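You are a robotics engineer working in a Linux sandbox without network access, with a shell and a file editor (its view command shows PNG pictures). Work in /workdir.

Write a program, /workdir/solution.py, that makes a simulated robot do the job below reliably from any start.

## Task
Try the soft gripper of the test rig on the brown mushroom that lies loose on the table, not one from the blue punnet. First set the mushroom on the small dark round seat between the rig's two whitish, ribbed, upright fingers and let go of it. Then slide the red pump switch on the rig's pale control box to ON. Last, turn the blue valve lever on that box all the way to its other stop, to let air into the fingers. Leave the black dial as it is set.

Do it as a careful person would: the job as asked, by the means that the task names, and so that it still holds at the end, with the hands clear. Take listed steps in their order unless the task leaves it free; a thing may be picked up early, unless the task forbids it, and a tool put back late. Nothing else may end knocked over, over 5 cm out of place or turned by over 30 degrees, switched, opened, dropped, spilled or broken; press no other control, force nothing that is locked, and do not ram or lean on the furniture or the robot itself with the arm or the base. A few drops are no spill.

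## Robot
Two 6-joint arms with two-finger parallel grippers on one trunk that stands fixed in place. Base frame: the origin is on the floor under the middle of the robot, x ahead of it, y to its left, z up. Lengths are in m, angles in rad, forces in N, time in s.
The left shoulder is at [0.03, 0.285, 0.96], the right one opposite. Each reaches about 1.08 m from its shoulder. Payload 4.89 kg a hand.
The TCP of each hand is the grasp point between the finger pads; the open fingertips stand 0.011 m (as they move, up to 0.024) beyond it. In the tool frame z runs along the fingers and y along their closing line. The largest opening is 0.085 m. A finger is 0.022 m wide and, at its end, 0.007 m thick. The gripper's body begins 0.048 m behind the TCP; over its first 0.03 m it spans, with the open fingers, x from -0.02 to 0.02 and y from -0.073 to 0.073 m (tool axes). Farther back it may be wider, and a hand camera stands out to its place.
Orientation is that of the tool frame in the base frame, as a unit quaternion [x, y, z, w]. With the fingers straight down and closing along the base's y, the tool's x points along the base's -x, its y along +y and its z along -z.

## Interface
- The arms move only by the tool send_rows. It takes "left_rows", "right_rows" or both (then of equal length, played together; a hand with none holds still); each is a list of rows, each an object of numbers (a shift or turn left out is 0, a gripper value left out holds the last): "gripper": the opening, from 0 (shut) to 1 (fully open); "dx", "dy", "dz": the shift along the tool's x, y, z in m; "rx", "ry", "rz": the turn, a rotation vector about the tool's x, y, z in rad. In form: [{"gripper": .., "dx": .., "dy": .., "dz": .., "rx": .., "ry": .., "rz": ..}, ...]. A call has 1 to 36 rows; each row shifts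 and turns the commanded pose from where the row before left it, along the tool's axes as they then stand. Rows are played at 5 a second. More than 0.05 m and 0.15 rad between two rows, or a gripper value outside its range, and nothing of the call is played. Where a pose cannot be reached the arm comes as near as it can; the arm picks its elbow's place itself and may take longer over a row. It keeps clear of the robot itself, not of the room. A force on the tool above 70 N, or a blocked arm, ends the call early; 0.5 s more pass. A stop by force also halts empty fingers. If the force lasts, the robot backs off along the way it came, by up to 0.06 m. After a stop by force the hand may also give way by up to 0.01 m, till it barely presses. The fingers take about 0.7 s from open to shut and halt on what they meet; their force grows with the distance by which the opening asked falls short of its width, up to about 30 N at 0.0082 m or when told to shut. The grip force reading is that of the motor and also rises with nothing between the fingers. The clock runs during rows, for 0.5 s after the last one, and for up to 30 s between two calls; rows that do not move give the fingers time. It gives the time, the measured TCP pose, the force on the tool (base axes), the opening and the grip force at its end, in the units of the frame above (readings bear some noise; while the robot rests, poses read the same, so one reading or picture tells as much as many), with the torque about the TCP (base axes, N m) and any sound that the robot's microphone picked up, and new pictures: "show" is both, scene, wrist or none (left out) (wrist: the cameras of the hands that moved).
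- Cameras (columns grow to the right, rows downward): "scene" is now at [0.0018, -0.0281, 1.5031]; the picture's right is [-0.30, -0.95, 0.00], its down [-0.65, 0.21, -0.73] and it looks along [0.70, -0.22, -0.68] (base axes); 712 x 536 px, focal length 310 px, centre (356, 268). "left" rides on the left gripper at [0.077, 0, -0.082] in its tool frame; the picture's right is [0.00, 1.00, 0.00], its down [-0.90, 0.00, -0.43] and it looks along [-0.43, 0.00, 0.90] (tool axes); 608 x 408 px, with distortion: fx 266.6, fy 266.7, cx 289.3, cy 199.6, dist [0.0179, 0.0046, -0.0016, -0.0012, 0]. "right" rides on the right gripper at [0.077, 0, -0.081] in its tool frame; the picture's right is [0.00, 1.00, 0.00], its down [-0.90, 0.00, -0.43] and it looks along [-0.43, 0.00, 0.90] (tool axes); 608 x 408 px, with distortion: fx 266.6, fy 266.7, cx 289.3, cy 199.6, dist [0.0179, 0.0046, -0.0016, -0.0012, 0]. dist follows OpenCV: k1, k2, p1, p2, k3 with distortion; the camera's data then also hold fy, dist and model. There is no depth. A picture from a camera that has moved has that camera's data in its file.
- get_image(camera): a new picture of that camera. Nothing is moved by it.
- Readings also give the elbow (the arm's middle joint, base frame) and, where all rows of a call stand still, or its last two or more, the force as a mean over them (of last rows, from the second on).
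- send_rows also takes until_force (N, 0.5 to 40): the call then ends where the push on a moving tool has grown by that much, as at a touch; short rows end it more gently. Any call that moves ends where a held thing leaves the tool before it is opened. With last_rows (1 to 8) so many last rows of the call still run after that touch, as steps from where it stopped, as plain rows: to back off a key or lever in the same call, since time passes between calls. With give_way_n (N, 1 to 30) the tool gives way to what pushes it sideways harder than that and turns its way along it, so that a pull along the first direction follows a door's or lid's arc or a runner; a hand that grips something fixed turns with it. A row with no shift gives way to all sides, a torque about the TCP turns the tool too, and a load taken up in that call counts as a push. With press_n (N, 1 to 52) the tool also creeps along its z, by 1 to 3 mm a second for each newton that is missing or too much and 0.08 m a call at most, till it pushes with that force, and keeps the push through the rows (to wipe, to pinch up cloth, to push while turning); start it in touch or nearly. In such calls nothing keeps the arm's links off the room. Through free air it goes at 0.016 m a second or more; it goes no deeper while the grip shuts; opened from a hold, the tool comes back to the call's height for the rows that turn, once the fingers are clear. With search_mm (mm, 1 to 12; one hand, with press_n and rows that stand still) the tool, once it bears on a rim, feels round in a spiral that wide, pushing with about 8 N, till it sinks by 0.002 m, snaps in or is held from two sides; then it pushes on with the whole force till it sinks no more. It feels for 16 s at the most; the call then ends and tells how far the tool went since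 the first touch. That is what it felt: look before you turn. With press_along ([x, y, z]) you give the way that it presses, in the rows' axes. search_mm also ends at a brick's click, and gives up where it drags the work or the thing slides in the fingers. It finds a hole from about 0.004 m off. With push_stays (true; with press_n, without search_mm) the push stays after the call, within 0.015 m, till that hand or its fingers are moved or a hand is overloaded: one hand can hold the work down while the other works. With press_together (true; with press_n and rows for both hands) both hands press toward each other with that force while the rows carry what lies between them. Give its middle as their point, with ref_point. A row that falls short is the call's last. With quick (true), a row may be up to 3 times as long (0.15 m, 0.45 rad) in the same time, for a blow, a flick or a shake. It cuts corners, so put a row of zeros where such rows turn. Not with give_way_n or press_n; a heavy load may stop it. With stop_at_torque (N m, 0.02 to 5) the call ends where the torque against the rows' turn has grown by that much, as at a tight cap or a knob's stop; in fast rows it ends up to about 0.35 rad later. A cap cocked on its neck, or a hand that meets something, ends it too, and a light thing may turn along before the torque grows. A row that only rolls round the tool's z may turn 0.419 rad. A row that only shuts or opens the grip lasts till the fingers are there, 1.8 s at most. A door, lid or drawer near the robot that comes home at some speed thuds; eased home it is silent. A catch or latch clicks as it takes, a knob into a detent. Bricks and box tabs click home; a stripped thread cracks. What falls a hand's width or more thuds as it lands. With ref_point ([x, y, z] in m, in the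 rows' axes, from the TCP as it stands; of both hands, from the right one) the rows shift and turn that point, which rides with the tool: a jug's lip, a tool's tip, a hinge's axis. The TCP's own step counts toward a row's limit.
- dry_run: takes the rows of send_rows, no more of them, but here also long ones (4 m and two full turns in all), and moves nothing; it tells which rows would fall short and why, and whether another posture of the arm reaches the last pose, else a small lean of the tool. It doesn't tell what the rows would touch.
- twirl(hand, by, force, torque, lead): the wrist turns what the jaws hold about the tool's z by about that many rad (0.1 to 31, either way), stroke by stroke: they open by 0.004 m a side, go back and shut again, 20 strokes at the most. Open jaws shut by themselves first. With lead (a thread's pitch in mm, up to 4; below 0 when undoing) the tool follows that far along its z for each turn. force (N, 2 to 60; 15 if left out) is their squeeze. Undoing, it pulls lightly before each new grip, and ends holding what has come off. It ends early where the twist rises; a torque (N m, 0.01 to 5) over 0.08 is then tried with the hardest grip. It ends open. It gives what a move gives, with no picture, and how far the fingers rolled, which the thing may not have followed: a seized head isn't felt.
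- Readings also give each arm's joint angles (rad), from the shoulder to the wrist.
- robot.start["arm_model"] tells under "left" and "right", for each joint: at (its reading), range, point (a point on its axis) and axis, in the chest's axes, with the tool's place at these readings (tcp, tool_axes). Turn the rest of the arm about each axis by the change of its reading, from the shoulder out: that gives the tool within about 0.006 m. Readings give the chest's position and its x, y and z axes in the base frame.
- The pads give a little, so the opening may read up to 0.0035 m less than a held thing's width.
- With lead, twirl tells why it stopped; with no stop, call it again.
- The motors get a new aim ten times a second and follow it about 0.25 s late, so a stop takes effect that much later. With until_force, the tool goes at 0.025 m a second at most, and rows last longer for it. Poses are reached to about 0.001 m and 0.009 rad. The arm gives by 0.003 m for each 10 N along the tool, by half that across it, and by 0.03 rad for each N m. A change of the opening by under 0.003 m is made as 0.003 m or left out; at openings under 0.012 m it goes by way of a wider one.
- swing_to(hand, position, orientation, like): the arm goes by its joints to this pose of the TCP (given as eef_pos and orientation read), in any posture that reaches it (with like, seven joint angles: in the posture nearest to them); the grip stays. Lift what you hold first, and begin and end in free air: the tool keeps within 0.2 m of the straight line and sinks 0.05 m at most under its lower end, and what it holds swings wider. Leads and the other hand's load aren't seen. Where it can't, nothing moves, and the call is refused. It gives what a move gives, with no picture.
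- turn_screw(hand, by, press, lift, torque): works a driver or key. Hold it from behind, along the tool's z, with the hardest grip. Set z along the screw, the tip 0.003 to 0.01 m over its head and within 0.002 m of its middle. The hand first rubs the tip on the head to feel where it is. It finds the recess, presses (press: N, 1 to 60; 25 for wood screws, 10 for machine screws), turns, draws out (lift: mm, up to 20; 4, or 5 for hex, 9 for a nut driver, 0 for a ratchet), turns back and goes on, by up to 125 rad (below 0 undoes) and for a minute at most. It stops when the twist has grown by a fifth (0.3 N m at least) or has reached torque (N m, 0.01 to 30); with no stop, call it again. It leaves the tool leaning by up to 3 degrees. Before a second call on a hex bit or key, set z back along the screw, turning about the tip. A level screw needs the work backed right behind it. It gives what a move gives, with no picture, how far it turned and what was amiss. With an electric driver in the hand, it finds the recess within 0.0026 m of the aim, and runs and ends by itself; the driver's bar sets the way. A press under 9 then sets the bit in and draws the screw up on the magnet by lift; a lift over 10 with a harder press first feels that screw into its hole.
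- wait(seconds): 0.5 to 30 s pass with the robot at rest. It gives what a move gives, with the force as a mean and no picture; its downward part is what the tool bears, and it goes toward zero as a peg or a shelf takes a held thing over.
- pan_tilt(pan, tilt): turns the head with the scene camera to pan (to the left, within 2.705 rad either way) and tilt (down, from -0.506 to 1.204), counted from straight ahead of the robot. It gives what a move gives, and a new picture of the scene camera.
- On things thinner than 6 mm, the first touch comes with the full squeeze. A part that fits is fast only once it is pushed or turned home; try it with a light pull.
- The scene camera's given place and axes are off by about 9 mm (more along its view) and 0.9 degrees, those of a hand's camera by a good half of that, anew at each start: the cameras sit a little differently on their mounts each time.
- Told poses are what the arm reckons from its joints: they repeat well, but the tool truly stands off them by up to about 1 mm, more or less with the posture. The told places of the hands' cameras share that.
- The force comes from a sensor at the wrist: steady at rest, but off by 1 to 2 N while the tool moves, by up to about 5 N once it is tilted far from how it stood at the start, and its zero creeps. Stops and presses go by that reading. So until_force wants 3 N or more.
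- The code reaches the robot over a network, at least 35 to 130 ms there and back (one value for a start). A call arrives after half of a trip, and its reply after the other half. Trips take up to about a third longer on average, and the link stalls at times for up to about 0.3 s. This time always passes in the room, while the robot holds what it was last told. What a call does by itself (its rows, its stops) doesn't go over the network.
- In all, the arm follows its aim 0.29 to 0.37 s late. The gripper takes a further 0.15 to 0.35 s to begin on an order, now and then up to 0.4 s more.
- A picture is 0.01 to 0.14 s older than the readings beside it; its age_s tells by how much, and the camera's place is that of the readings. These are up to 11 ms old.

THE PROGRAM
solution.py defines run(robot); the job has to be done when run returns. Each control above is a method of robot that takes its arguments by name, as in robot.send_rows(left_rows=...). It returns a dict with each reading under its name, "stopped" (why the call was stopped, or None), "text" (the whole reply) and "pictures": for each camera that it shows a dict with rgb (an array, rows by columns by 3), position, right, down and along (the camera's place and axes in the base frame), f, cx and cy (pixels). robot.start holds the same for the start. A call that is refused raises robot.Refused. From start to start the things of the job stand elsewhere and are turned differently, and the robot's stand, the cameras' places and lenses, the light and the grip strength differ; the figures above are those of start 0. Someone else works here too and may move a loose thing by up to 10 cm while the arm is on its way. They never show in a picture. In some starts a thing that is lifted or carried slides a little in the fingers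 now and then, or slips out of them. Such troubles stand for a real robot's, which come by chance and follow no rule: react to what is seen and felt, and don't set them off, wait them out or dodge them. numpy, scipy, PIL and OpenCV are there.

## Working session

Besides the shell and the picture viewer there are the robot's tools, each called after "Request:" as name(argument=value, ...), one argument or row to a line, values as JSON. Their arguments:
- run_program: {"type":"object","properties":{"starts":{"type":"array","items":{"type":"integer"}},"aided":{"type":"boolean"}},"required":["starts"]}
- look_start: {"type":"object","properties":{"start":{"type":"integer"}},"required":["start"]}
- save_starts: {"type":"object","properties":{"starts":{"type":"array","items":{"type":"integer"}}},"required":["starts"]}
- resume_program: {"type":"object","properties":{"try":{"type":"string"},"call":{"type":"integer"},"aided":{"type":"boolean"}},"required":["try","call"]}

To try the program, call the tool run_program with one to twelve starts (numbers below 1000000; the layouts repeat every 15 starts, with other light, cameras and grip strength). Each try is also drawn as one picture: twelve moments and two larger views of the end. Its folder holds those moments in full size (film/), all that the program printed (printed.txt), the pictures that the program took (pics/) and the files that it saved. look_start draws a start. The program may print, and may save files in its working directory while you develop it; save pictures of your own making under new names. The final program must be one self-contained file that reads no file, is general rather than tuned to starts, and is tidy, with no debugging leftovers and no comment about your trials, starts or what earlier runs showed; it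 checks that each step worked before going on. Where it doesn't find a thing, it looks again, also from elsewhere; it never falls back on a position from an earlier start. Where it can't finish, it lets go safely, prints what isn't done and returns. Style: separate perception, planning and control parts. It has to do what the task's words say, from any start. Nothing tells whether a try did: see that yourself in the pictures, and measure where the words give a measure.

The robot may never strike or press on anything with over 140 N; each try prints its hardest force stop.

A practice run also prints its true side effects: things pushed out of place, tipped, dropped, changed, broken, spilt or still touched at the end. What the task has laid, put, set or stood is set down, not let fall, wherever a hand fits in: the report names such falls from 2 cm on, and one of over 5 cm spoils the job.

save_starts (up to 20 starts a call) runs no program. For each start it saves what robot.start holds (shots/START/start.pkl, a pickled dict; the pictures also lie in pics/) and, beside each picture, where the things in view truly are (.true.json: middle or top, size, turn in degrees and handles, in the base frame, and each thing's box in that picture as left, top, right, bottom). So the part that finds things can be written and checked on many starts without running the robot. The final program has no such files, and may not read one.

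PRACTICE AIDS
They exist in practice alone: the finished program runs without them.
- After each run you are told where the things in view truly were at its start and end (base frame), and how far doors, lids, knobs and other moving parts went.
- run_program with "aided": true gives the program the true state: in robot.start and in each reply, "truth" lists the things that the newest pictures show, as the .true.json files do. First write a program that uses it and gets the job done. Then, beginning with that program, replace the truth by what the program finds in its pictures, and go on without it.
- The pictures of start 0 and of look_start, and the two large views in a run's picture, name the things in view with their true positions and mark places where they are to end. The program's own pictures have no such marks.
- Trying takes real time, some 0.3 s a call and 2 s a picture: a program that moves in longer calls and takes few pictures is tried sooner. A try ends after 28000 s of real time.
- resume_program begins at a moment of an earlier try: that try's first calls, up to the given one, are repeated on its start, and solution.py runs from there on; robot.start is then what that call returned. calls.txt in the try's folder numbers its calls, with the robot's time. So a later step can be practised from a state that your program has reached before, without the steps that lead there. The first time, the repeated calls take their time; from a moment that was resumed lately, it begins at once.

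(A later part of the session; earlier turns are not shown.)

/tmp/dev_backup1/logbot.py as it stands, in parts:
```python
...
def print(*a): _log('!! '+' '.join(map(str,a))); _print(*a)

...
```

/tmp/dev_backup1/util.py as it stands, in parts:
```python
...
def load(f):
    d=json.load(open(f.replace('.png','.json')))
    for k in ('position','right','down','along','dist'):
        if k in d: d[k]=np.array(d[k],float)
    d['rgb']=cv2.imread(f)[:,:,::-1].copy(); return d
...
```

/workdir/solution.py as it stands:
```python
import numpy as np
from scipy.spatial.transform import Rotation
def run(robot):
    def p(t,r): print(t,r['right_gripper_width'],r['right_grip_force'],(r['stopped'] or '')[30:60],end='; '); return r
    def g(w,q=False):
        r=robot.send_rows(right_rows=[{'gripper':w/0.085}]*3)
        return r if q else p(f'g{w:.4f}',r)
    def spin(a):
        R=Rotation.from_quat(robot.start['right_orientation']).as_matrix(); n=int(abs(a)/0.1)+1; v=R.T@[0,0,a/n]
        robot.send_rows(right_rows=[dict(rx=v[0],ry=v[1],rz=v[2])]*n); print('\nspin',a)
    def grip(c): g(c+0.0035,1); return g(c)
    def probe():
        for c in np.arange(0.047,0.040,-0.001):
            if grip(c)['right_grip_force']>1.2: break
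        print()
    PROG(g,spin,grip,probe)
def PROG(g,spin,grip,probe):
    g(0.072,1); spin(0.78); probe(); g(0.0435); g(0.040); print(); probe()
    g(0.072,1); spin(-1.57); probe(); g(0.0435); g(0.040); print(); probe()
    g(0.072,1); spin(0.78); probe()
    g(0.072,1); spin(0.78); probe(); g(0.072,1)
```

Request:
resume_program(
  try="015_start30",
  call=26,
)

```text
start 30: the program ran to its end; ended at 133 s after 47 calls; force stops 0; side effects: mushroom broken; picture: runs/017_start30/film.png
truly, at the start (base frame, m): brown mushroom middle [0.925, 0.016, 0.819], turned 110.0 degrees; seat between the soft fingers top [0.739, -0.039, 0.853], turned 135.0 degrees; air pump switch middle [0.68, -0.209, 0.897], slid to 0.0 (shut 0.0, open 0.016); air valve middle [0.576, -0.116, 0.901], turned to -50.0 degrees (shut -50.0, open 50.0); tester lever middle [0.649, 0.197, 1.122], turned to -0.0 degrees (shut 0.0, open 90.0); finger rig plug middle [0.441, -0.018, 0.915], turned 135.0 degrees; pressure regulator middle [0.624, -0.161, 0.898], turned to 120.0 degrees (shut 0.0, open 270.0); force gauge middle [0.749, 0.225, 1.042], slid to -0.0 (shut 0.0, open 0.065); right soft finger tip middle [0.707, -0.006, 0.908], turned to -0.0 degrees (shut 0.0, open 40.0); finger rig cord middle [0.497, -0.015, 0.818]; right soft finger upper link middle [0.706, -0.006, 0.885], turned to -0.1 degrees (shut 0.0, open 40.0); right soft finger lower link middle [0.706, -0.006, 0.862], turned to -0.1 degrees (shut 0.0, open 40.0); right soft finger root middle [0.706, -0.006, 0.839], turned to -0.2 degrees (shut 0.0, open 40.0); air hose middle [0.657, -0.057, 0.821]; left soft finger tip middle [0.771, -0.071, 0.908], turned to -0.0 degrees (shut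 0.0, open 40.0)
truly, at the end (base frame, m): brown mushroom middle [0.924, 0.015, 0.819], turned 109.0 degrees; seat between the soft fingers top [0.739, -0.039, 0.853], turned 135.0 degrees; air pump switch middle [0.68, -0.209, 0.897], slid to 0.0 (shut 0.0, open 0.016); air valve middle [0.576, -0.116, 0.901], turned to -50.0 degrees (shut -50.0, open 50.0); left soft finger root middle [0.772, -0.072, 0.839], turned to -0.2 degrees (shut 0.0, open 40.0); left soft finger lower link middle [0.772, -0.072, 0.862], turned to -0.1 degrees (shut 0.0, open 40.0); left soft finger upper link middle [0.772, -0.072, 0.885], turned to -0.1 degrees (shut 0.0, open 40.0); left soft finger tip middle [0.771, -0.071, 0.908], turned to -0.0 degrees (shut 0.0, open 40.0); right soft finger root middle [0.706, -0.006, 0.839], turned to -0.2 degrees (shut 0.0, open 40.0); right soft finger lower link middle [0.706, -0.006, 0.862], turned to -0.1 degrees (shut 0.0, open 40.0); right soft finger upper link middle [0.706, -0.006, 0.885], turned to -0.1 degrees (shut 0.0, open 40.0); right soft finger tip middle [0.707, -0.006, 0.908], turned to -0.0 degrees (shut 0.0, open 40.0); air hose middle [0.657, -0.057, 0.821]; lime middle [1.166, -0.204, 0.824]; force gauge middle [0.749, 0.225, 1.042], slid to -0.0 (shut 0.0, open 0.065); pressure regulator middle [0.624, -0.161, 0.898], turned to 120.0 degrees (shut 0.0, open 270.0)
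truly, parts that move: air pump switch slides from 0 (shut) to 16 (open) mm: 0 at the start, 0 to 0 on the way, 0 at the end; air valve turns from -50 (shut) to 50 (open) degrees: -50 at the start, -50 to -50 on the way, -50 at the end; tester lever turns from 0 (shut) to 90 (open) degrees: -0 at the start, -0 to -0 on the way, -0 at the end; pressure regulator turns from 0 (shut) to 270 (open) degrees: 120 at the start, 120 to 120 on the way, 120 at the end; force gauge slides from 0 (shut) to 65 (open) mm: -0 at the start, -0 to -0 on the way, -0 at the end; right soft finger tip turns from 0 (shut) to 40 (open) degrees: -0 at the start, -0 to -0 on the way, -0 at the end; right soft finger upper link turns from 0 (shut) to 40 (open) degrees: -0.1 at the start, -0.1 to -0.1 on the way, -0.1 at the end; right soft finger lower link turns from 0 (shut) to 40 (open) degrees: -0.1 at the start, -0.1 to -0.1 on the way, -0.1 at the end

spin 0.78
g0.0470 0.0476 0.4 ; g0.0460 0.0465 3.5 ; 
g0.0435 0.0455 6.0 ; g0.0400 0.0439 13.5 ; 
g0.0470 0.0471 1.2 ; g0.0460 0.0467 0.7 ; g0.0450 0.046 2.8 ; 

spin -1.57
g0.0470 0.0471 1.3 ; 
g0.0435 0.0455 6.1 ; g0.0400 0.0439 13.0 ; 
g0.0470 0.0471 1.0 ; g0.0460 0.0467 0.8 ; g0.0450 0.0449 0.7  the held thing left the tool;; g0.0440 0.0455 2.7 ; 

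spin 0.78
g0.0470 0.0471 0.0 ; g0.0460 0.0467 0.7 ; g0.0450 0.052 1.4  the held thing left the tool;; 

spin 0.78
g0.0470 0.0471 0.0 ; g0.0460 0.0465 0.4 ; g0.0450 0.046 1.1 ; g0.0440 0.0449 3.4 ;
```

```bash
cd /workdir; cat > dev/x4.py <<'E'
import numpy as np
def run(robot):
    def G(w): return {'gripper':w/0.085}
    def s(rows): return robot.send_rows(right_rows=rows)
    for name,n,pre,rows in TESTS(G):
        print('\n'+name)
        for k in range(n):
            t=s([G(pre)])['time']; r=s(rows); q=robot.wait(seconds=0.5)
            print(f"{r['time']-t:.1f}s {r['right_gripper_width']*1000:.1f}/{r['right_grip_force']}>{q['right_gripper_width']*1000:.1f}/{q['right_grip_force']}"+(' STOP' if r['stopped'] else ''),end='; ')
    s([G(0.072)])
E
(cat dev/x4.py; cat <<'E'
def TESTS(G): return [('one row',40,0.049,[G(0.0451)])]
E
) > solution.py
```

```text
(no output)
```

Request:
resume_program(
  try="015_start30",
  call=26,
)

```text
start 30: the program ran to its end; ended at 229 s after 121 calls; force stops 0; side effects: none; picture: runs/018_start30/film.png
truly, at the start (base frame, m): brown mushroom middle [0.925, 0.016, 0.819], turned 110.0 degrees; seat between the soft fingers top [0.739, -0.039, 0.853], turned 135.0 degrees; air pump switch middle [0.68, -0.209, 0.897], slid to 0.0 (shut 0.0, open 0.016); air valve middle [0.576, -0.116, 0.901], turned to -50.0 degrees (shut -50.0, open 50.0); tester lever middle [0.649, 0.197, 1.122], turned to -0.0 degrees (shut 0.0, open 90.0); finger rig plug middle [0.441, -0.018, 0.915], turned 135.0 degrees; pressure regulator middle [0.624, -0.161, 0.898], turned to 120.0 degrees (shut 0.0, open 270.0); force gauge middle [0.749, 0.225, 1.042], slid to -0.0 (shut 0.0, open 0.065); right soft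 finger tip middle [0.707, -0.006, 0.908], turned to -0.0 degrees (shut 0.0, open 40.0); finger rig cord middle [0.497, -0.015, 0.818]; right soft finger upper link middle [0.706, -0.006, 0.885], turned to -0.1 degrees (shut 0.0, open 40.0); right soft finger lower link middle [0.706, -0.006, 0.862], turned to -0.1 degrees (shut 0.0, open 40.0); right soft finger root middle [0.706, -0.006, 0.839], turned to -0.2 degrees (shut 0.0, open 40.0); air hose middle [0.657, -0.057, 0.821]; left soft finger tip middle [0.771, -0.071, 0.908], turned to -0.0 degrees (shut 0.0, open 40.0)
truly, at the end (base frame, m): brown mushroom middle [0.929, 0.017, 0.819], turned 109.0 degrees; seat between the soft fingers top [0.739, -0.039, 0.853], turned 135.0 degrees; air pump switch middle [0.68, -0.209, 0.897], slid to 0.0 (shut 0.0, open 0.016); air valve middle [0.576, -0.116, 0.901], turned to -50.0 degrees (shut -50.0, open 50.0); left soft finger root middle [0.772, -0.072, 0.839], turned to -0.2 degrees (shut 0.0, open 40.0); left soft finger lower link middle [0.772, -0.072, 0.862], turned to -0.1 degrees (shut 0.0, open 40.0); left soft finger upper link middle [0.772, -0.072, 0.885], turned to -0.1 degrees (shut 0.0, open 40.0); left soft finger tip middle [0.771, -0.071, 0.908], turned to -0.0 degrees (shut 0.0, open 40.0); right soft finger root middle [0.706, -0.006, 0.839], turned to -0.2 degrees (shut 0.0, open 40.0); right soft finger lower link middle [0.706, -0.006, 0.862], turned to -0.1 degrees (shut 0.0, open 40.0); right soft finger upper link middle [0.706, -0.006, 0.885], turned to -0.1 degrees (shut 0.0, open 40.0); right soft finger tip middle [0.707, -0.006, 0.908], turned to -0.0 degrees (shut 0.0, open 40.0); air hose middle [0.657, -0.057, 0.821]; force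 gauge middle [0.749, 0.225, 1.042], slid to -0.0 (shut 0.0, open 0.065); pressure regulator middle [0.624, -0.161, 0.898], turned to 120.0 degrees (shut 0.0, open 270.0); small foam sheet middle [0.875, -0.393, 0.802], turned 135.0 degrees
truly, parts that move: air pump switch slides from 0 (shut) to 16 (open) mm: 0 at the start, 0 to 0 on the way, 0 at the end; air valve turns from -50 (shut) to 50 (open) degrees: -50 at the start, -50 to -50 on the way, -50 at the end; tester lever turns from 0 (shut) to 90 (open) degrees: -0 at the start, -0 to -0 on the way, -0 at the end; pressure regulator turns from 0 (shut) to 270 (open) degrees: 120 at the start, 120 to 120 on the way, 120 at the end; force gauge slides from 0 (shut) to 65 (open) mm: -0 at the start, -0 to -0 on the way, -0 at the end; right soft finger tip turns from 0 (shut) to 40 (open) degrees: -0 at the start, -0 to -0 on the way, -0 at the end; right soft finger upper link turns from 0 (shut) to 40 (open) degrees: -0.1 at the start, -0.1 to -0.1 on the way, -0.1 at the end; right soft finger lower link turns from 0 (shut) to 40 (open) degrees: -0.1 at the start, -0.1 to -0.1 on the way, -0.1 at the end

one row
1.6s 46.7/3.1>46.7/2.8; 1.6s 46.7/3.1>46.7/3.3; 1.7s 46.7/2.9>46.7/3.5; 1.7s 46.5/3.3>46.5/2.6; 1.6s 46.5/3.7>46.5/3.1; 1.6s 46.5/3.3>46.5/3.7; 1.7s 46.5/3.2>46.5/3.4; 1.7s 46.5/3.0>46.5/3.3; 1.7s 46.5/3.2>46.5/3.6; 1.7s 46.5/3.2>46.5/3.9; 1.6s 46.5/3.0>46.5/3.0; 1.6s 46.5/3.5>46.5/3.0; 1.7s 46.5/3.6>46.5/2.9; 1.7s 46.5/3.3>46.5/3.4; 1.7s 46.5/3.4>46.5/3.0; 1.7s 46.5/3.2>46.5/3.3; 1.6s 46.5/2.9>46.5/4.4; 1.6s 46.5/3.2>46.5/3.6; 1.7s 46.5/4.1>46.5/3.2; 1.7s 46.5/2.7>46.5/3.4; 1.6s 46.5/3.3>46.5/3.1; 1.6s 46.5/3.1>46.5/3.2; 1.7s 46.5/3.2>46.5/3.5; 1.7s 46.5/3.6>46.5/3.4; 1.7s 46.5/3.1>46.5/3.3; 1.6s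 46.5/3.1>46.5/3.1; 1.6s 46.5/3.4>46.5/2.8; 1.6s 46.5/3.1>46.5/3.1; 1.7s 46.5/3.8>46.5/3.2; 1.7s 46.5/3.3>46.5/3.4; 1.7s 46.5/2.4>46.5/3.6; 1.6s 46.7/3.7>46.7/3.5; 1.6s 46.7/3.4>46.7/3.2; 1.7s 46.5/3.1>46.7/3.5; 1.7s 46.5/3.5>46.5/3.3; 1.6s 46.7/3.0>46.7/3.1; 1.7s 46.5/3.5>46.5/3.4; 1.7s 46.5/3.0>46.5/3.6; 1.7s 46.5/3.6>46.7/3.6; 1.6s 46.5/2.8>46.5/2.8;
```

```bash
cd /workdir; (cat dev/x4.py; cat <<'E'
def TESTS(G): return [('three rows',40,0.049,[G(0.0451)]*3)]
E
) > solution.py
```

```text
(no output)
```

Request:
resume_program(
  try="015_start30",
  call=26,
)

```text
start 30: the program ran to its end; ended at 219 s after 121 calls; force stops 0; side effects: none; picture: runs/019_start30/film.png
truly, at the start (base frame, m): brown mushroom middle [0.925, 0.016, 0.819], turned 110.0 degrees; seat between the soft fingers top [0.739, -0.039, 0.853], turned 135.0 degrees; air pump switch middle [0.68, -0.209, 0.897], slid to 0.0 (shut 0.0, open 0.016); air valve middle [0.576, -0.116, 0.901], turned to -50.0 degrees (shut -50.0, open 50.0); tester lever middle [0.649, 0.197, 1.122], turned to -0.0 degrees (shut 0.0, open 90.0); finger rig plug middle [0.441, -0.018, 0.915], turned 135.0 degrees; pressure regulator middle [0.624, -0.161, 0.898], turned to 120.0 degrees (shut 0.0, open 270.0); force gauge middle [0.749, 0.225, 1.042], slid to -0.0 (shut 0.0, open 0.065); right soft finger tip middle [0.707, -0.006, 0.908], turned to -0.0 degrees (shut 0.0, open 40.0); finger rig cord middle [0.497, -0.015, 0.818]; right soft finger upper link middle [0.706, -0.006, 0.885], turned to -0.1 degrees (shut 0.0, open 40.0); right soft finger lower link middle [0.706, -0.006, 0.862], turned to -0.1 degrees (shut 0.0, open 40.0); right soft finger root middle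 [0.706, -0.006, 0.839], turned to -0.2 degrees (shut 0.0, open 40.0); air hose middle [0.657, -0.057, 0.821]; left soft finger tip middle [0.771, -0.071, 0.908], turned to -0.0 degrees (shut 0.0, open 40.0)
truly, at the end (base frame, m): brown mushroom middle [0.929, 0.017, 0.819], turned 109.0 degrees; seat between the soft fingers top [0.739, -0.039, 0.853], turned 135.0 degrees; air pump switch middle [0.68, -0.209, 0.897], slid to 0.0 (shut 0.0, open 0.016); air valve middle [0.576, -0.116, 0.901], turned to -50.0 degrees (shut -50.0, open 50.0); left soft finger root middle [0.772, -0.072, 0.839], turned to -0.2 degrees (shut 0.0, open 40.0); left soft finger lower link middle [0.772, -0.072, 0.862], turned to -0.1 degrees (shut 0.0, open 40.0); left soft finger upper link middle [0.772, -0.072, 0.885], turned to -0.1 degrees (shut 0.0, open 40.0); left soft finger tip middle [0.771, -0.071, 0.908], turned to -0.0 degrees (shut 0.0, open 40.0); right soft finger root middle [0.706, -0.006, 0.839], turned to -0.2 degrees (shut 0.0, open 40.0); right soft finger lower link middle [0.706, -0.006, 0.862], turned to -0.1 degrees (shut 0.0, open 40.0); right soft finger upper link middle [0.706, -0.006, 0.885], turned to -0.1 degrees (shut 0.0, open 40.0); right soft finger tip middle [0.707, -0.006, 0.908], turned to -0.0 degrees (shut 0.0, open 40.0); air hose middle [0.657, -0.057, 0.821]; force gauge middle [0.749, 0.225, 1.042], slid to -0.0 (shut 0.0, open 0.065); pressure regulator middle [0.624, -0.161, 0.898], turned to 120.0 degrees (shut 0.0, open 270.0); small foam sheet middle [0.875, -0.393, 0.802], turned 135.0 degrees
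truly, parts that move: air pump switch slides from 0 (shut) to 16 (open) mm: 0 at the start, 0 to 0 on the way, 0 at the end; air valve turns from -50 (shut) to 50 (open) degrees: -50 at the start, -50 to -50 on the way, -50 at the end; tester lever turns from 0 (shut) to 90 (open) degrees: -0 at the start, -0 to -0 on the way, -0 at the end; pressure regulator turns from 0 (shut) to 270 (open) degrees: 120 at the start, 120 to 120 on the way, 120 at the end; force gauge slides from 0 (shut) to 65 (open) mm: -0 at the start, -0 to -0 on the way, -0 at the end; right soft finger tip turns from 0 (shut) to 40 (open) degrees: -0 at the start, -0 to -0 on the way, -0 at the end; right soft finger upper link turns from 0 (shut) to 40 (open) degrees: -0.1 at the start, -0.1 to -0.1 on the way, -0.1 at the end; right soft finger lower link turns from 0 (shut) to 40 (open) degrees: -0.1 at the start, -0.1 to -0.1 on the way, -0.1 at the end

three rows
1.3s 46.7/3.0>46.7/2.8; 1.4s 46.5/3.1>46.7/3.3; 1.4s 46.7/2.9>46.7/3.5; 1.4s 46.5/3.2>46.7/3.1; 1.4s 46.5/3.7>46.5/3.1; 1.4s 46.5/3.2>46.5/3.6; 1.4s 46.5/3.7>46.5/3.5; 1.4s 46.5/3.5>46.5/4.0; 1.4s 46.5/3.2>46.5/2.9; 1.4s 46.5/3.5>46.5/3.1; 1.4s 46.5/3.4>46.5/3.4; 2.1s 46.5/3.5>46.5/2.9; 1.3s 46.5/3.6>46.5/2.9; 1.4s 46.5/3.1>46.5/3.3; 1.3s 46.5/3.4>46.5/3.6; 1.4s 46.5/3.2>46.5/3.2; 1.3s 46.5/3.7>46.5/3.5; 1.4s 46.5/3.3>46.5/3.4; 1.3s 46.5/3.0>46.5/3.4; 1.4s 46.5/3.5>46.5/3.4; 1.3s 46.5/3.0>46.5/3.2; 1.4s 46.5/3.8>46.5/3.4; 1.4s 46.5/3.1>46.5/3.2; 1.4s 46.5/3.8>46.5/3.0; 1.4s 46.5/3.1>46.5/3.3; 1.4s 46.5/3.1>46.7/3.2; 1.4s 46.5/3.3>46.5/2.8; 1.4s 46.5/3.3>46.5/3.2; 1.4s 46.5/3.8>46.5/3.4; 1.3s 46.5/3.2>46.5/3.2; 1.4s 46.5/3.7>46.5/3.6; 1.3s 46.7/3.3>46.7/3.4; 1.4s 46.5/3.3>46.5/3.2; 1.4s 46.7/3.5>46.7/3.5; 1.4s 46.5/3.3>46.7/3.4; 1.3s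 46.7/3.5>46.7/3.0; 1.4s 46.5/3.5>46.5/3.4; 1.4s 46.5/3.0>46.5/3.3; 1.4s 46.5/3.3>46.5/3.4; 1.3s 46.5/2.8>46.7/3.1;
```

```bash
cd /workdir; (cat dev/x4.py; cat <<'E'
def TESTS(G): return [('one row',25,0.0486,[G(0.0451)]),('three rows',25,0.0486,[G(0.0451)]*3)]
E
) > solution.py
```

```text
(no output)
```

Request:
resume_program(
  try="011_start28",
  call=40,
)

```text
start 28: the program ran to its end; ended at 293 s after 151 calls; force stops 0; side effects: none; picture: runs/020_start28/film.png
truly, at the start (base frame, m): brown mushroom middle [1.023, 0.027, 0.819], turned -4.0 degrees; seat between the soft fingers top [0.668, 0.032, 0.853], turned 135.0 degrees; air pump switch middle [0.609, -0.138, 0.897], slid to 0.0 (shut 0.0, open 0.016); air valve middle [0.505, -0.046, 0.901], turned to -50.0 degrees (shut -50.0, open 50.0); tester lever middle [0.578, 0.268, 1.122], turned to -0.0 degrees (shut 0.0, open 90.0); force gauge middle [0.678, 0.296, 1.042], slid to -0.0 (shut 0.0, open 0.065); right soft finger tip middle [0.636, 0.064, 0.908], turned to -0.0 degrees (shut 0.0, open 40.0); finger rig plug middle [0.37, 0.052, 0.915], turned 135.0 degrees; right soft finger upper link middle [0.635, 0.065, 0.885], turned to -0.1 degrees (shut 0.0, open 40.0); right soft finger lower link middle [0.635, 0.065, 0.862], turned to -0.1 degrees (shut 0.0, open 40.0); right soft finger root middle [0.635, 0.065, 0.839], turned to -0.2 degrees (shut 0.0, open 40.0); left soft finger tip middle [0.701, -0.001, 0.908], turned to -0.0 degrees (shut 0.0, open 40.0); finger rig cord middle [0.426, 0.056, 0.818]; left soft finger upper link middle [0.701, -0.001, 0.885], turned to -0.1 degrees (shut 0.0, open 40.0); pressure regulator middle [0.553, -0.091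, 0.898], turned to 120.0 degrees (shut 0.0, open 270.0); air hose middle [0.587, 0.014, 0.821]
truly, at the end (base frame, m): brown mushroom middle [0.951, -0.027, 0.818], turned -15.0 degrees; seat between the soft fingers top [0.668, 0.032, 0.853], turned 135.0 degrees; air pump switch middle [0.609, -0.138, 0.897], slid to 0.0 (shut 0.0, open 0.016); air valve middle [0.505, -0.046, 0.901], turned to -50.0 degrees (shut -50.0, open 50.0); left soft finger root middle [0.701, -0.001, 0.839], turned to -0.2 degrees (shut 0.0, open 40.0); left soft finger lower link middle [0.701, -0.001, 0.862], turned to -0.1 degrees (shut 0.0, open 40.0); left soft finger upper link middle [0.701, -0.001, 0.885], turned to -0.1 degrees (shut 0.0, open 40.0); left soft finger tip middle [0.701, -0.001, 0.908], turned to -0.0 degrees (shut 0.0, open 40.0); right soft finger root middle [0.635, 0.065, 0.839], turned to -0.2 degrees (shut 0.0, open 40.0); right soft finger lower link middle [0.635, 0.065, 0.862], turned to -0.1 degrees (shut 0.0, open 40.0); small foam sheet middle [0.804, -0.322, 0.802], turned 135.0 degrees; right soft finger upper link middle [0.635, 0.065, 0.885], turned to -0.1 degrees (shut 0.0, open 40.0); right soft finger tip middle [0.636, 0.064, 0.908], turned to -0.0 degrees (shut 0.0, open 40.0); air hose middle [0.587, 0.014, 0.821]; lime middle [1.232, -0.27, 0.824]; tester lever middle [0.578, 0.268, 1.122], turned to -0.0 degrees (shut 0.0, open 90.0)
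truly, parts that move: air pump switch slides from 0 (shut) to 16 (open) mm: 0 at the start, 0 to 0 on the way, 0 at the end; air valve turns from -50 (shut) to 50 (open) degrees: -50 at the start, -50 to -50 on the way, -50 at the end; tester lever turns from 0 (shut) to 90 (open) degrees: -0 at the start, -0 to -0 on the way, -0 at the end; force gauge slides from 0 (shut) to 65 (open) mm: -0 at the start, -0 to -0 on the way, -0 at the end; right soft finger tip turns from 0 (shut) to 40 (open) degrees: -0 at the start, -0 to -0 on the way, -0 at the end; right soft finger upper link turns from 0 (shut) to 40 (open) degrees: -0.1 at the start, -0.1 to -0.1 on the way, -0.1 at the end; right soft finger lower link turns from 0 (shut) to 40 (open) degrees: -0.1 at the start, -0.1 to -0.1 on the way, -0.1 at the end; right soft finger root turns from 0 (shut) to 40 (open) degrees: -0.2 at the start, -0.2 to -0.2 on the way, -0.2 at the end

one row
1.6s 46.5/2.3>46.5/1.8; 1.6s 46.5/2.9>46.5/2.4; 1.6s 46.0/3.1>46.0/3.2; 1.5s 45.5/4.0>45.5/3.8; 1.6s 46.5/2.4>46.5/2.4; 1.6s 46.5/1.7>46.5/2.4; 1.5s 44.5/0.0>45.2/0.8; 1.6s 45.5/0.2>45.5/0.0; 1.6s 45.5/1.3>45.5/0.7; 1.6s 45.5/0.4>45.5/0.0; 1.6s 46.0/0.2>46.0/0.3; 1.6s 45.2/0.6>45.2/0.7; 1.6s 45.5/0.2>45.5/0.6; 1.6s 45.5/0.1>45.5/0.5; 1.6s 45.5/0.5>45.5/0.9; 1.6s 46.0/0.2>46.0/0.4; 1.5s 46.0/0.4>46.0/0.1; 1.5s 45.2/0.3>45.2/0.8; 1.5s 45.5/0.3>45.5/0.6; 1.5s 45.5/0.3>45.5/0.5; 1.5s 45.5/0.6>45.5/0.5; 1.5s 46.0/0.3>46.0/0.2; 1.5s 46.0/0.2>46.0/0.1; 1.5s 45.2/0.8>45.2/0.5; 1.6s 45.5/1.0>45.5/0.8; 
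three rows
1.3s 45.5/0.6>45.5/0.5; 1.3s 45.5/0.2>45.5/0.2; 1.3s 46.0/0.2>46.0/0.3; 1.3s 46.0/0.2>46.0/0.4; 1.3s 45.2/0.2>45.2/0.7; 1.4s 45.5/0.8>45.5/0.2; 1.3s 45.5/0.4>45.5/0.2; 1.3s 45.5/0.2>46.0/0.8; 1.3s 46.0/0.2>46.0/0.0; 1.3s 45.2/1.0>45.2/0.5; 1.3s 45.5/0.5>45.5/1.1; 1.4s 45.5/0.7>45.5/0.4; 2.0s 45.5/0.7>45.5/0.1; 1.4s 46.0/0.1>46.0/0.8; 1.3s 46.0/0.1>46.0/0.3; 1.3s 45.2/0.6>45.2/0.4; 1.4s 45.5/0.7>45.5/0.7; 1.3s 45.5/0.1>45.5/0.4; 1.3s 45.5/0.8>45.5/0.6; 1.3s 46.0/0.1>46.0/0.6; 1.3s 46.0/0.3>46.0/0.2; 1.3s 45.2/0.6>45.2/1.0; 1.4s 45.5/0.9>45.5/0.6; 1.4s 45.5/0.5>45.5/0.5; 1.3s 45.5/0.4>45.5/0.6;
```

Request:
resume_program(
  try="015_start21",
  call=26,
)

```text
start 21: the program ran to its end; ended at 246 s after 151 calls; force stops 0; side effects: none; picture: runs/021_start21/film.png
truly, at the start (base frame, m): brown mushroom middle [0.966, -0.013, 0.819], turned 129.0 degrees; seat between the soft fingers top [0.668, -0.039, 0.853], turned 135.0 degrees; air pump switch middle [0.609, -0.209, 0.897], slid to 0.0 (shut 0.0, open 0.016); air valve middle [0.505, -0.116, 0.901], turned to -50.0 degrees (shut -50.0, open 50.0); tester lever middle [0.578, 0.197, 1.122], turned to -0.0 degrees (shut 0.0, open 90.0); force gauge middle [0.678, 0.225, 1.042], slid to -0.0 (shut 0.0, open 0.065); finger rig plug middle [0.37, -0.018, 0.915], turned 135.0 degrees; right soft finger tip middle [0.636, -0.006, 0.908], turned to -0.0 degrees (shut 0.0, open 40.0); right soft finger upper link middle [0.635, -0.006, 0.885], turned to -0.1 degrees (shut 0.0, open 40.0); right soft finger lower link middle [0.635, -0.006, 0.862], turned to -0.1 degrees (shut 0.0, open 40.0); finger rig cord middle [0.426, -0.015, 0.818]; right soft finger root middle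 [0.635, -0.006, 0.839], turned to -0.2 degrees (shut 0.0, open 40.0); pressure regulator middle [0.553, -0.161, 0.898], turned to 120.0 degrees (shut 0.0, open 270.0); left soft finger tip middle [0.701, -0.071, 0.908], turned to -0.0 degrees (shut 0.0, open 40.0); air hose middle [0.587, -0.057, 0.821]; left soft finger upper link middle [0.701, -0.072, 0.885], turned to -0.1 degrees (shut 0.0, open 40.0)
truly, at the end (base frame, m): brown mushroom middle [0.967, -0.014, 0.819], turned 127.0 degrees; seat between the soft fingers top [0.668, -0.039, 0.853], turned 135.0 degrees; air valve middle [0.505, -0.116, 0.901], turned to -50.0 degrees (shut -50.0, open 50.0); lime middle [1.026, -0.135, 0.824]; left soft finger root middle [0.701, -0.072, 0.839], turned to -0.2 degrees (shut 0.0, open 40.0); left soft finger lower link middle [0.701, -0.072, 0.862], turned to -0.1 degrees (shut 0.0, open 40.0); left soft finger upper link middle [0.701, -0.072, 0.885], turned to -0.1 degrees (shut 0.0, open 40.0); left soft finger tip middle [0.701, -0.071, 0.908], turned to -0.0 degrees (shut 0.0, open 40.0); right soft finger root middle [0.635, -0.006, 0.839], turned to -0.2 degrees (shut 0.0, open 40.0); right soft finger lower link middle [0.635, -0.006, 0.862], turned to -0.1 degrees (shut 0.0, open 40.0); right soft finger upper link middle [0.635, -0.006, 0.885], turned to -0.1 degrees (shut 0.0, open 40.0); right soft finger tip middle [0.636, -0.006, 0.908], turned to -0.0 degrees (shut 0.0, open 40.0); air hose middle [0.587, -0.057, 0.821]; small foam sheet middle [0.804, -0.393, 0.802], turned 135.0 degrees; tester lever middle [0.578, 0.197, 1.122], turned to -0.0 degrees (shut 0.0, open 90.0); force gauge middle [0.678, 0.225, 1.042], slid to -0.0 (shut 0.0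, open 0.065)
truly, parts that move: air pump switch slides from 0 (shut) to 16 (open) mm: 0 at the start, 0 to 0 on the way, 0 at the end; air valve turns from -50 (shut) to 50 (open) degrees: -50 at the start, -50 to -50 on the way, -50 at the end; tester lever turns from 0 (shut) to 90 (open) degrees: -0 at the start, -0 to -0 on the way, -0 at the end; force gauge slides from 0 (shut) to 65 (open) mm: -0 at the start, -0 to -0 on the way, -0 at the end; right soft finger tip turns from 0 (shut) to 40 (open) degrees: -0 at the start, -0 to -0 on the way, -0 at the end; right soft finger upper link turns from 0 (shut) to 40 (open) degrees: -0.1 at the start, -0.1 to -0.1 on the way, -0.1 at the end; right soft finger lower link turns from 0 (shut) to 40 (open) degrees: -0.1 at the start, -0.1 to -0.1 on the way, -0.1 at the end; right soft finger root turns from 0 (shut) to 40 (open) degrees: -0.2 at the start, -0.2 to -0.2 on the way, -0.2 at the end

one row
1.5s 45.9/0.6>45.9/1.4; 1.5s 45.9/1.2>45.9/1.0; 1.5s 45.9/0.2>45.9/0.3; 1.5s 45.6/1.7>45.6/1.9; 1.4s 45.9/1.5>45.9/1.1; 1.4s 45.9/0.7>45.9/0.5; 1.5s 45.6/1.8>45.6/1.7; 1.5s 45.6/0.8>45.6/1.1; 1.5s 45.9/0.8>45.9/0.6; 1.5s 45.9/0.7>45.9/0.2; 1.5s 45.6/1.0>45.6/1.6; 1.5s 45.9/1.0>45.9/1.0; 1.5s 45.9/1.5>45.9/0.6; 1.5s 45.9/0.5>45.9/0.2; 1.5s 45.6/1.2>45.6/2.0; 1.1s 45.6/0.7>45.6/0.8; 1.5s 45.9/1.2>45.9/0.8; 1.5s 45.9/0.3>45.9/0.8; 1.5s 45.6/1.3>45.6/1.2; 1.3s 45.6/0.8>45.6/0.8; 1.5s 45.9/1.1>45.9/0.5; 1.5s 45.9/0.3>45.9/0.4; 1.4s 45.6/1.7>45.6/1.6; 1.5s 45.6/0.7>45.6/1.0; 1.5s 45.9/1.0>45.9/1.3; 
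three rows
1.3s 45.9/0.9>45.9/0.5; 1.3s 45.6/1.5>45.6/1.9; 1.3s 45.6/0.5>45.6/1.1; 1.2s 45.9/1.1>45.9/0.5; 1.2s 45.9/0.5>45.9/0.4; 1.2s 45.6/1.3>45.6/1.3; 1.2s 45.6/0.4>45.6/0.5; 1.3s 45.9/0.9>45.9/0.4; 1.3s 45.9/0.8>45.9/1.1; 1.3s 45.6/1.4>45.6/1.4; 1.9s 45.6/0.6>45.6/0.7; 1.3s 45.9/0.9>45.9/0.5; 1.3s 45.9/0.1>45.9/0.7; 1.3s 45.6/1.2>45.6/1.1; 1.3s 45.6/1.1>45.6/1.2; 1.2s 45.9/0.8>45.9/1.6; 1.2s 45.9/0.9>45.9/0.4; 1.2s 45.6/1.3>45.6/1.5; 1.3s 45.6/1.2>45.6/1.6; 1.3s 45.9/0.8>45.9/0.7; 1.3s 45.9/0.5>45.9/0.5; 1.3s 45.6/0.9>45.6/1.2; 1.3s 45.6/1.2>45.6/0.9; 1.2s 45.9/1.1>45.9/1.3; 1.3s 45.9/0.6>45.9/0.4;
```

```bash
cd /workdir; cat > solution.py <<'E'
import numpy as np
def run(robot):
    def s(w,**k): return robot.send_rows(right_rows=[dict(gripper=w/0.085,**k)])
    c=0.0448; out=[]; last=None; ev=0
    for k in range(24):
        s(c+0.0035); r=s(c,dx=0.0003*(-1)**k)
        out.append([robot.get_image(camera='right')['pictures']['right']['rgb'][::-1,::-1][30:330,160:480] for _ in range(16)])
        q=robot.wait(seconds=0.5); g=q['right_grip_force']
        print(f"{k} c={c*1000:.1f} {q['time']-r['time']:.1f}s {r['right_gripper_width']*1000:.1f}/{r['right_grip_force']}>{q['right_gripper_width']*1000:.1f}/{g}"+(' STOP' if r['stopped'] else ''),end='; ')
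        if g<1.2:
            c-=0.002; ev+=1
            if ev==2: break
    s(0.072); np.savez_compressed('film.npz',np.array(out))
E
```

```text
(no output)
```

Request:
resume_program(
  try="011_start28",
  call=40,
)

```text
start 28: the program ran to its end; ended at 148 s after 191 calls; force stops 0; side effects: none; picture: runs/022_start28/film.png
truly, at the start (base frame, m): brown mushroom middle [1.023, 0.027, 0.819], turned -4.0 degrees; seat between the soft fingers top [0.668, 0.032, 0.853], turned 135.0 degrees; air pump switch middle [0.609, -0.138, 0.897], slid to 0.0 (shut 0.0, open 0.016); air valve middle [0.505, -0.046, 0.901], turned to -50.0 degrees (shut -50.0, open 50.0); tester lever middle [0.578, 0.268, 1.122], turned to -0.0 degrees (shut 0.0, open 90.0); force gauge middle [0.678, 0.296, 1.042], slid to -0.0 (shut 0.0, open 0.065); right soft finger tip middle [0.636, 0.064, 0.908], turned to -0.0 degrees (shut 0.0, open 40.0); finger rig plug middle [0.37, 0.052, 0.915], turned 135.0 degrees; right soft finger upper link middle [0.635, 0.065, 0.885], turned to -0.1 degrees (shut 0.0, open 40.0); right soft finger lower link middle [0.635, 0.065, 0.862], turned to -0.1 degrees (shut 0.0, open 40.0); right soft finger root middle [0.635, 0.065, 0.839], turned to -0.2 degrees (shut 0.0, open 40.0); left soft finger tip middle [0.701, -0.001, 0.908], turned to -0.0 degrees (shut 0.0, open 40.0); finger rig cord middle [0.426, 0.056, 0.818]; left soft finger upper link middle [0.701, -0.001, 0.885], turned to -0.1 degrees (shut 0.0, open 40.0); pressure regulator middle [0.553, -0.091, 0.898], turned to 120.0 degrees (shut 0.0, open 270.0); air hose middle [0.587, 0.014, 0.821]
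truly, at the end (base frame, m): brown mushroom middle [0.949, -0.027, 0.818], turned -14.0 degrees; seat between the soft fingers top [0.668, 0.032, 0.853], turned 135.0 degrees; air pump switch middle [0.609, -0.138, 0.897], slid to 0.0 (shut 0.0, open 0.016); air valve middle [0.505, -0.046, 0.901], turned to -50.0 degrees (shut -50.0, open 50.0); left soft finger root middle [0.701, -0.001, 0.839], turned to -0.2 degrees (shut 0.0, open 40.0); left soft finger lower link middle [0.701, -0.001, 0.862], turned to -0.1 degrees (shut 0.0, open 40.0); left soft finger upper link middle [0.701, -0.001, 0.885], turned to -0.1 degrees (shut 0.0, open 40.0); left soft finger tip middle [0.701, -0.001, 0.908], turned to -0.0 degrees (shut 0.0, open 40.0); right soft finger root middle [0.635, 0.065, 0.839], turned to -0.2 degrees (shut 0.0, open 40.0); right soft finger lower link middle [0.635, 0.065, 0.862], turned to -0.1 degrees (shut 0.0, open 40.0); small foam sheet middle [0.804, -0.322, 0.802], turned 135.0 degrees; right soft finger upper link middle [0.635, 0.065, 0.885], turned to -0.1 degrees (shut 0.0, open 40.0); right soft finger tip middle [0.636, 0.064, 0.908], turned to -0.0 degrees (shut 0.0, open 40.0); air hose middle [0.587, 0.014, 0.821]; tester lever middle [0.578, 0.268, 1.122], turned to -0.0 degrees (shut 0.0, open 90.0); lime middle [1.232, -0.27, 0.824]
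truly, parts that move: air pump switch slides from 0 (shut) to 16 (open) mm: 0 at the start, 0 to 0 on the way, 0 at the end; air valve turns from -50 (shut) to 50 (open) degrees: -50 at the start, -50 to -50 on the way, -50 at the end; tester lever turns from 0 (shut) to 90 (open) degrees: -0 at the start, -0 to -0 on the way, -0 at the end; force gauge slides from 0 (shut) to 65 (open) mm: -0 at the start, -0 to -0 on the way, -0 at the end; right soft finger tip turns from 0 (shut) to 40 (open) degrees: -0 at the start, -0 to -0 on the way, -0 at the end; right soft finger upper link turns from 0 (shut) to 40 (open) degrees: -0.1 at the start, -0.1 to -0.1 on the way, -0.1 at the end; right soft finger lower link turns from 0 (shut) to 40 (open) degrees: -0.1 at the start, -0.1 to -0.1 on the way, -0.1 at the end; right soft finger root turns from 0 (shut) to 40 (open) degrees: -0.2 at the start, -0.2 to -0.2 on the way, -0.2 at the end
0 c=44.8 2.9s 46.0/3.4>46.0/3.4; 1 c=44.8 3.0s 46.0/4.0>46.0/3.1; 2 c=44.8 3.0s 46.0/4.0>46.0/4.1; 3 c=44.8 2.9s 45.5/3.6>45.5/3.4; 4 c=44.8 3.0s 46.0/3.6>46.0/3.7; 5 c=44.8 2.9s 45.5/3.4>45.5/3.8; 6 c=44.8 3.0s 46.0/0.0>45.5/0.1 STOP; 7 c=42.8 3.0s 46.0/1.8>43.5/1.2 STOP; 8 c=42.8 3.0s 43.5/1.7>43.5/1.5; 9 c=42.8 2.9s 43.5/1.0>43.5/1.1;
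```

```bash
cd /workdir; grep -v get_image runs/022_start28/calls.txt | tail -32 | tr '\n' ';'; cat > dev/x5.py <<'E'
import numpy as np,cv2,sys
F=np.load(f'runs/{sys.argv[1]}/film.npz')['arr_0']
g=lambda im: cv2.GaussianBlur(np.log(im.astype(np.float32).mean(axis=2)+5),(0,0),1)
ref=g(F[0,-1]); 
cv2.imwrite('/tmp/x.png',(255*(np.hstack([F[0,-1],F[6,0],F[7,0],F[7,-1]])[...,::-1]/255.)**.6).astype(np.uint8))
def sh(im,x0,x1,y0,y1):
    r=cv2.matchTemplate(im[y0-5:y1+5,x0-20:x1+20],ref[y0:y1,x0:x1],cv2.TM_CCOEFF_NORMED).max(axis=0); k=int(np.clip(r.argmax(),1,len(r)-2))
    return k-20+0.5*(r[k-1]-r[k+1])/(r[k-1]-2*r[k]+r[k+1])
for k,T in enumerate(F):
    print(k,' '.join(f'{(sh(g(im),215,270,10,70)-sh(g(im),50,105,10,70))/3.2:.1f}' for im in T))
E
python3 dev/x5.py 022_start28
```

```text
39 85.9 s wait;41 87.5 s send_rows;42 89.1 s send_rows;59 92.0 s wait;60 93.5 s send_rows;61 95.1 s send_rows;78 98.1 s wait;79 99.7 s send_rows;80 101.2 s send_rows;97 104.2 s wait;98 105.8 s send_rows;99 107.3 s send_rows;116 110.2 s wait;117 111.8 s send_rows;118 113.4 s send_rows;135 116.4 s wait;136 117.9 s send_rows;137 119.5 s send_rows;154 122.4 s wait;155 123.9 s send_rows;156 126.0 s send_rows;173 129.0 s wait;174 129.9 s send_rows;175 131.7 s send_rows;192 134.7 s wait;193 136.2 s send_rows;194 137.8 s send_rows;211 140.8 s wait;212 142.3 s send_rows;213 143.9 s send_rows;230 146.8 s wait;231 148.3 s send_rows;0 -0.0 -0.0 -0.0 -0.0 -0.0 -0.0 -0.0 -0.0 -0.0 -0.0 -0.0 -0.0 -0.0 -0.0 -0.0 -0.0
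1 0.1 0.0 0.0 0.1 0.0 0.1 0.0 0.1 0.0 0.0 0.0 0.0 0.1 0.1 0.0 0.1
2 0.1 0.1 0.1 0.1 0.1 0.1 0.1 0.1 0.1 0.1 0.1 0.1 0.1 0.1 0.1 0.1
3 -0.1 -0.1 -0.1 -0.1 -0.1 -0.1 -0.1 -0.1 -0.1 -0.1 -0.1 -0.1 -0.1 -0.1 -0.1 -0.1
4 0.1 0.1 0.1 0.1 0.1 0.1 0.1 0.1 0.1 0.1 0.1 0.1 0.1 0.1 0.1 0.1
5 -0.1 -0.1 -0.1 -0.1 -0.1 -0.1 -0.1 -0.1 -0.1 -0.1 -0.1 -0.1 -0.1 -0.1 -0.1 -0.1
6 0.2 0.2 0.3 0.3 0.3 0.3 0.3 0.3 0.3 0.3 0.3 0.3 0.3 0.3 0.3 0.3
7 -1.5 -1.4 -1.4 -1.4 -1.4 -1.4 -1.4 -1.4 -1.4 -1.4 -1.4 -1.4 -1.4 -1.4 -1.4 -1.4
8 -1.9 -1.9 -1.8 -1.8 -1.8 -1.8 -1.8 -1.8 -1.9 -1.8 -1.8 -1.9 -1.9 -1.8 -1.8 -1.8
9 -1.5 -1.5 -1.5 -1.5 -1.5 -1.5 -1.5 -1.5 -1.5 -1.5 -1.5 -1.5 -1.5 -1.5 -1.5 -1.5
```

View /tmp/x.png

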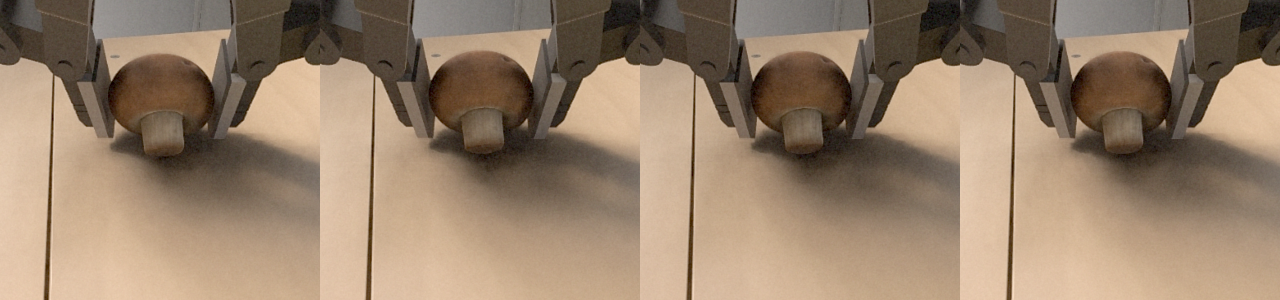

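```bash
cd /workdir; cat > solution.py <<'E'
import numpy as np
def run(robot):
    def s(w,**k): return robot.send_rows(right_rows=[dict(gripper=w/0.085)],**k)
    c=0.0448; out=[]; last=None; ev=0
    for k in range(24):
        t=s(c+0.0035)['time']; r=s(c,left_rows=[dict(dx=0.02*(-1)**k)])
        out.append([robot.get_image(camera='right')['pictures']['right']['rgb'][::-1,::-1][30:330,160:480] for _ in range(14)])
        q=robot.wait(seconds=0.5); g=q['right_grip_force']
        print(f"{k} c={c*1000:.1f} {r['time']-t:.1f}s {r['right_gripper_width']*1000:.1f}/{r['right_grip_force']}>{q['right_gripper_width']*1000:.1f}/{g}"+(' STOP' if r['stopped'] else ''),end='; ')
        if g<1.2:
            c-=0.002; ev+=1
            if ev==2: break
    s(0.072); np.savez_compressed('film.npz',np.array(out))
E
```

```text
(no output)
```

Request:
resume_program(
  try="011_start28",
  call=40,
)

```text
start 28: the program ran to its end; ended at 122 s after 103 calls; force stops 0; side effects: mushroom broken; picture: runs/023_start28/film.png
truly, at the start (base frame, m): brown mushroom middle [1.023, 0.027, 0.819], turned -4.0 degrees; seat between the soft fingers top [0.668, 0.032, 0.853], turned 135.0 degrees; air pump switch middle [0.609, -0.138, 0.897], slid to 0.0 (shut 0.0, open 0.016); air valve middle [0.505, -0.046, 0.901], turned to -50.0 degrees (shut -50.0, open 50.0); tester lever middle [0.578, 0.268, 1.122], turned to -0.0 degrees (shut 0.0, open 90.0); force gauge middle [0.678, 0.296, 1.042], slid to -0.0 (shut 0.0, open 0.065); right soft finger tip middle [0.636, 0.064, 0.908], turned to -0.0 degrees (shut 0.0, open 40.0); finger rig plug middle [0.37, 0.052, 0.915], turned 135.0 degrees; right soft finger upper link middle [0.635, 0.065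, 0.885], turned to -0.1 degrees (shut 0.0, open 40.0); right soft finger lower link middle [0.635, 0.065, 0.862], turned to -0.1 degrees (shut 0.0, open 40.0); right soft finger root middle [0.635, 0.065, 0.839], turned to -0.2 degrees (shut 0.0, open 40.0); left soft finger tip middle [0.701, -0.001, 0.908], turned to -0.0 degrees (shut 0.0, open 40.0); finger rig cord middle [0.426, 0.056, 0.818]; left soft finger upper link middle [0.701, -0.001, 0.885], turned to -0.1 degrees (shut 0.0, open 40.0); pressure regulator middle [0.553, -0.091, 0.898], turned to 120.0 degrees (shut 0.0, open 270.0); air hose middle [0.587, 0.014, 0.821]
truly, at the end (base frame, m): brown mushroom middle [0.95, -0.028, 0.818], turned -15.0 degrees; seat between the soft fingers top [0.668, 0.032, 0.853], turned 135.0 degrees; air pump switch middle [0.609, -0.138, 0.897], slid to 0.0 (shut 0.0, open 0.016); air valve middle [0.505, -0.046, 0.901], turned to -50.0 degrees (shut -50.0, open 50.0); left soft finger root middle [0.701, -0.001, 0.839], turned to -0.2 degrees (shut 0.0, open 40.0); left soft finger lower link middle [0.701, -0.001, 0.862], turned to -0.1 degrees (shut 0.0, open 40.0); left soft finger upper link middle [0.701, -0.001, 0.885], turned to -0.1 degrees (shut 0.0, open 40.0); left soft finger tip middle [0.701, -0.001, 0.908], turned to -0.0 degrees (shut 0.0, open 40.0); right soft finger root middle [0.635, 0.065, 0.839], turned to -0.2 degrees (shut 0.0, open 40.0); right soft finger lower link middle [0.635, 0.065, 0.862], turned to -0.1 degrees (shut 0.0, open 40.0); small foam sheet middle [0.804, -0.322, 0.802], turned 135.0 degrees; right soft finger upper link middle [0.635, 0.065, 0.885], turned to -0.1 degrees (shut 0.0, open 40.0); right soft finger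 tip middle [0.636, 0.064, 0.908], turned to -0.0 degrees (shut 0.0, open 40.0); air hose middle [0.587, 0.014, 0.821]; tester lever middle [0.578, 0.268, 1.122], turned to -0.0 degrees (shut 0.0, open 90.0); lime middle [1.232, -0.27, 0.824]
truly, parts that move: air pump switch slides from 0 (shut) to 16 (open) mm: 0 at the start, 0 to 0 on the way, 0 at the end; air valve turns from -50 (shut) to 50 (open) degrees: -50 at the start, -50 to -50 on the way, -50 at the end; tester lever turns from 0 (shut) to 90 (open) degrees: -0 at the start, -0 to -0 on the way, -0 at the end; force gauge slides from 0 (shut) to 65 (open) mm: -0 at the start, -0 to -0 on the way, -0 at the end; right soft finger tip turns from 0 (shut) to 40 (open) degrees: -0 at the start, -0 to -0 on the way, -0 at the end; right soft finger upper link turns from 0 (shut) to 40 (open) degrees: -0.1 at the start, -0.1 to -0.1 on the way, -0.1 at the end; right soft finger lower link turns from 0 (shut) to 40 (open) degrees: -0.1 at the start, -0.1 to -0.1 on the way, -0.1 at the end; right soft finger root turns from 0 (shut) to 40 (open) degrees: -0.2 at the start, -0.2 to -0.2 on the way, -0.2 at the end
0 c=44.8 1.5s 46.0/4.0>46.0/3.5; 1 c=44.8 1.6s 46.0/4.1>46.0/3.3; 2 c=44.8 1.6s 46.0/3.5>46.0/3.6; 3 c=44.8 1.6s 54.8/0.2>45.2/1.2; 4 c=44.8 1.6s 45.5/0.8>45.5/1.1; 5 c=42.8 1.7s 52.7/0.0>43.5/0.6 STOP;
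```

```bash
cd /workdir; python3 dev/x5.py 023_start28
```

```text
Traceback (most recent call last):
  File "/workdir/dev/x5.py", line 5, in <module>
    cv2.imwrite('/tmp/x.png',(255*(np.hstack([F[0,-1],F[6,0],F[7,0],F[7,-1]])[...,::-1]/255.)**.6).astype(np.uint8))
                                                      ~^^^^^
IndexError: index 6 is out of bounds for axis 0 with size 6
```

```bash
cd /workdir; sed -i 's/np.hstack(\[F\[0,-1\],F\[6,0\],F\[7,0\],F\[7,-1\]\])/np.vstack([np.hstack(F[3,:4]),np.hstack(F[3,4:8]),np.hstack(F[5,:4])])/' dev/x5.py; python3 dev/x5.py 023_start28
```

```text
0 -0.0 -0.0 -0.0 -0.0 -0.0 -0.0 -0.0 -0.0 -0.0 -0.0 -0.0 -0.0 0.0 -0.0
1 0.1 0.1 0.1 0.1 0.1 0.1 0.1 0.1 0.0 0.1 0.1 0.1 0.1 0.0
2 0.1 0.1 0.1 0.1 0.1 0.1 0.1 0.1 0.1 0.1 0.1 0.1 0.1 0.1
3 9.0 9.0 6.5 0.1 0.0 -0.1 -0.1 -0.1 -0.1 -0.1 -0.1 -0.1 -0.1 -0.1
4 0.2 0.2 0.2 0.2 0.2 0.2 0.2 0.2 0.2 0.2 0.2 0.2 0.2 0.2
5 5.9 -1.3 -1.4 -1.5 -1.5 -1.5 -1.6 -1.6 -1.5 -1.6 -1.6 -1.6 -1.5 -1.6
```

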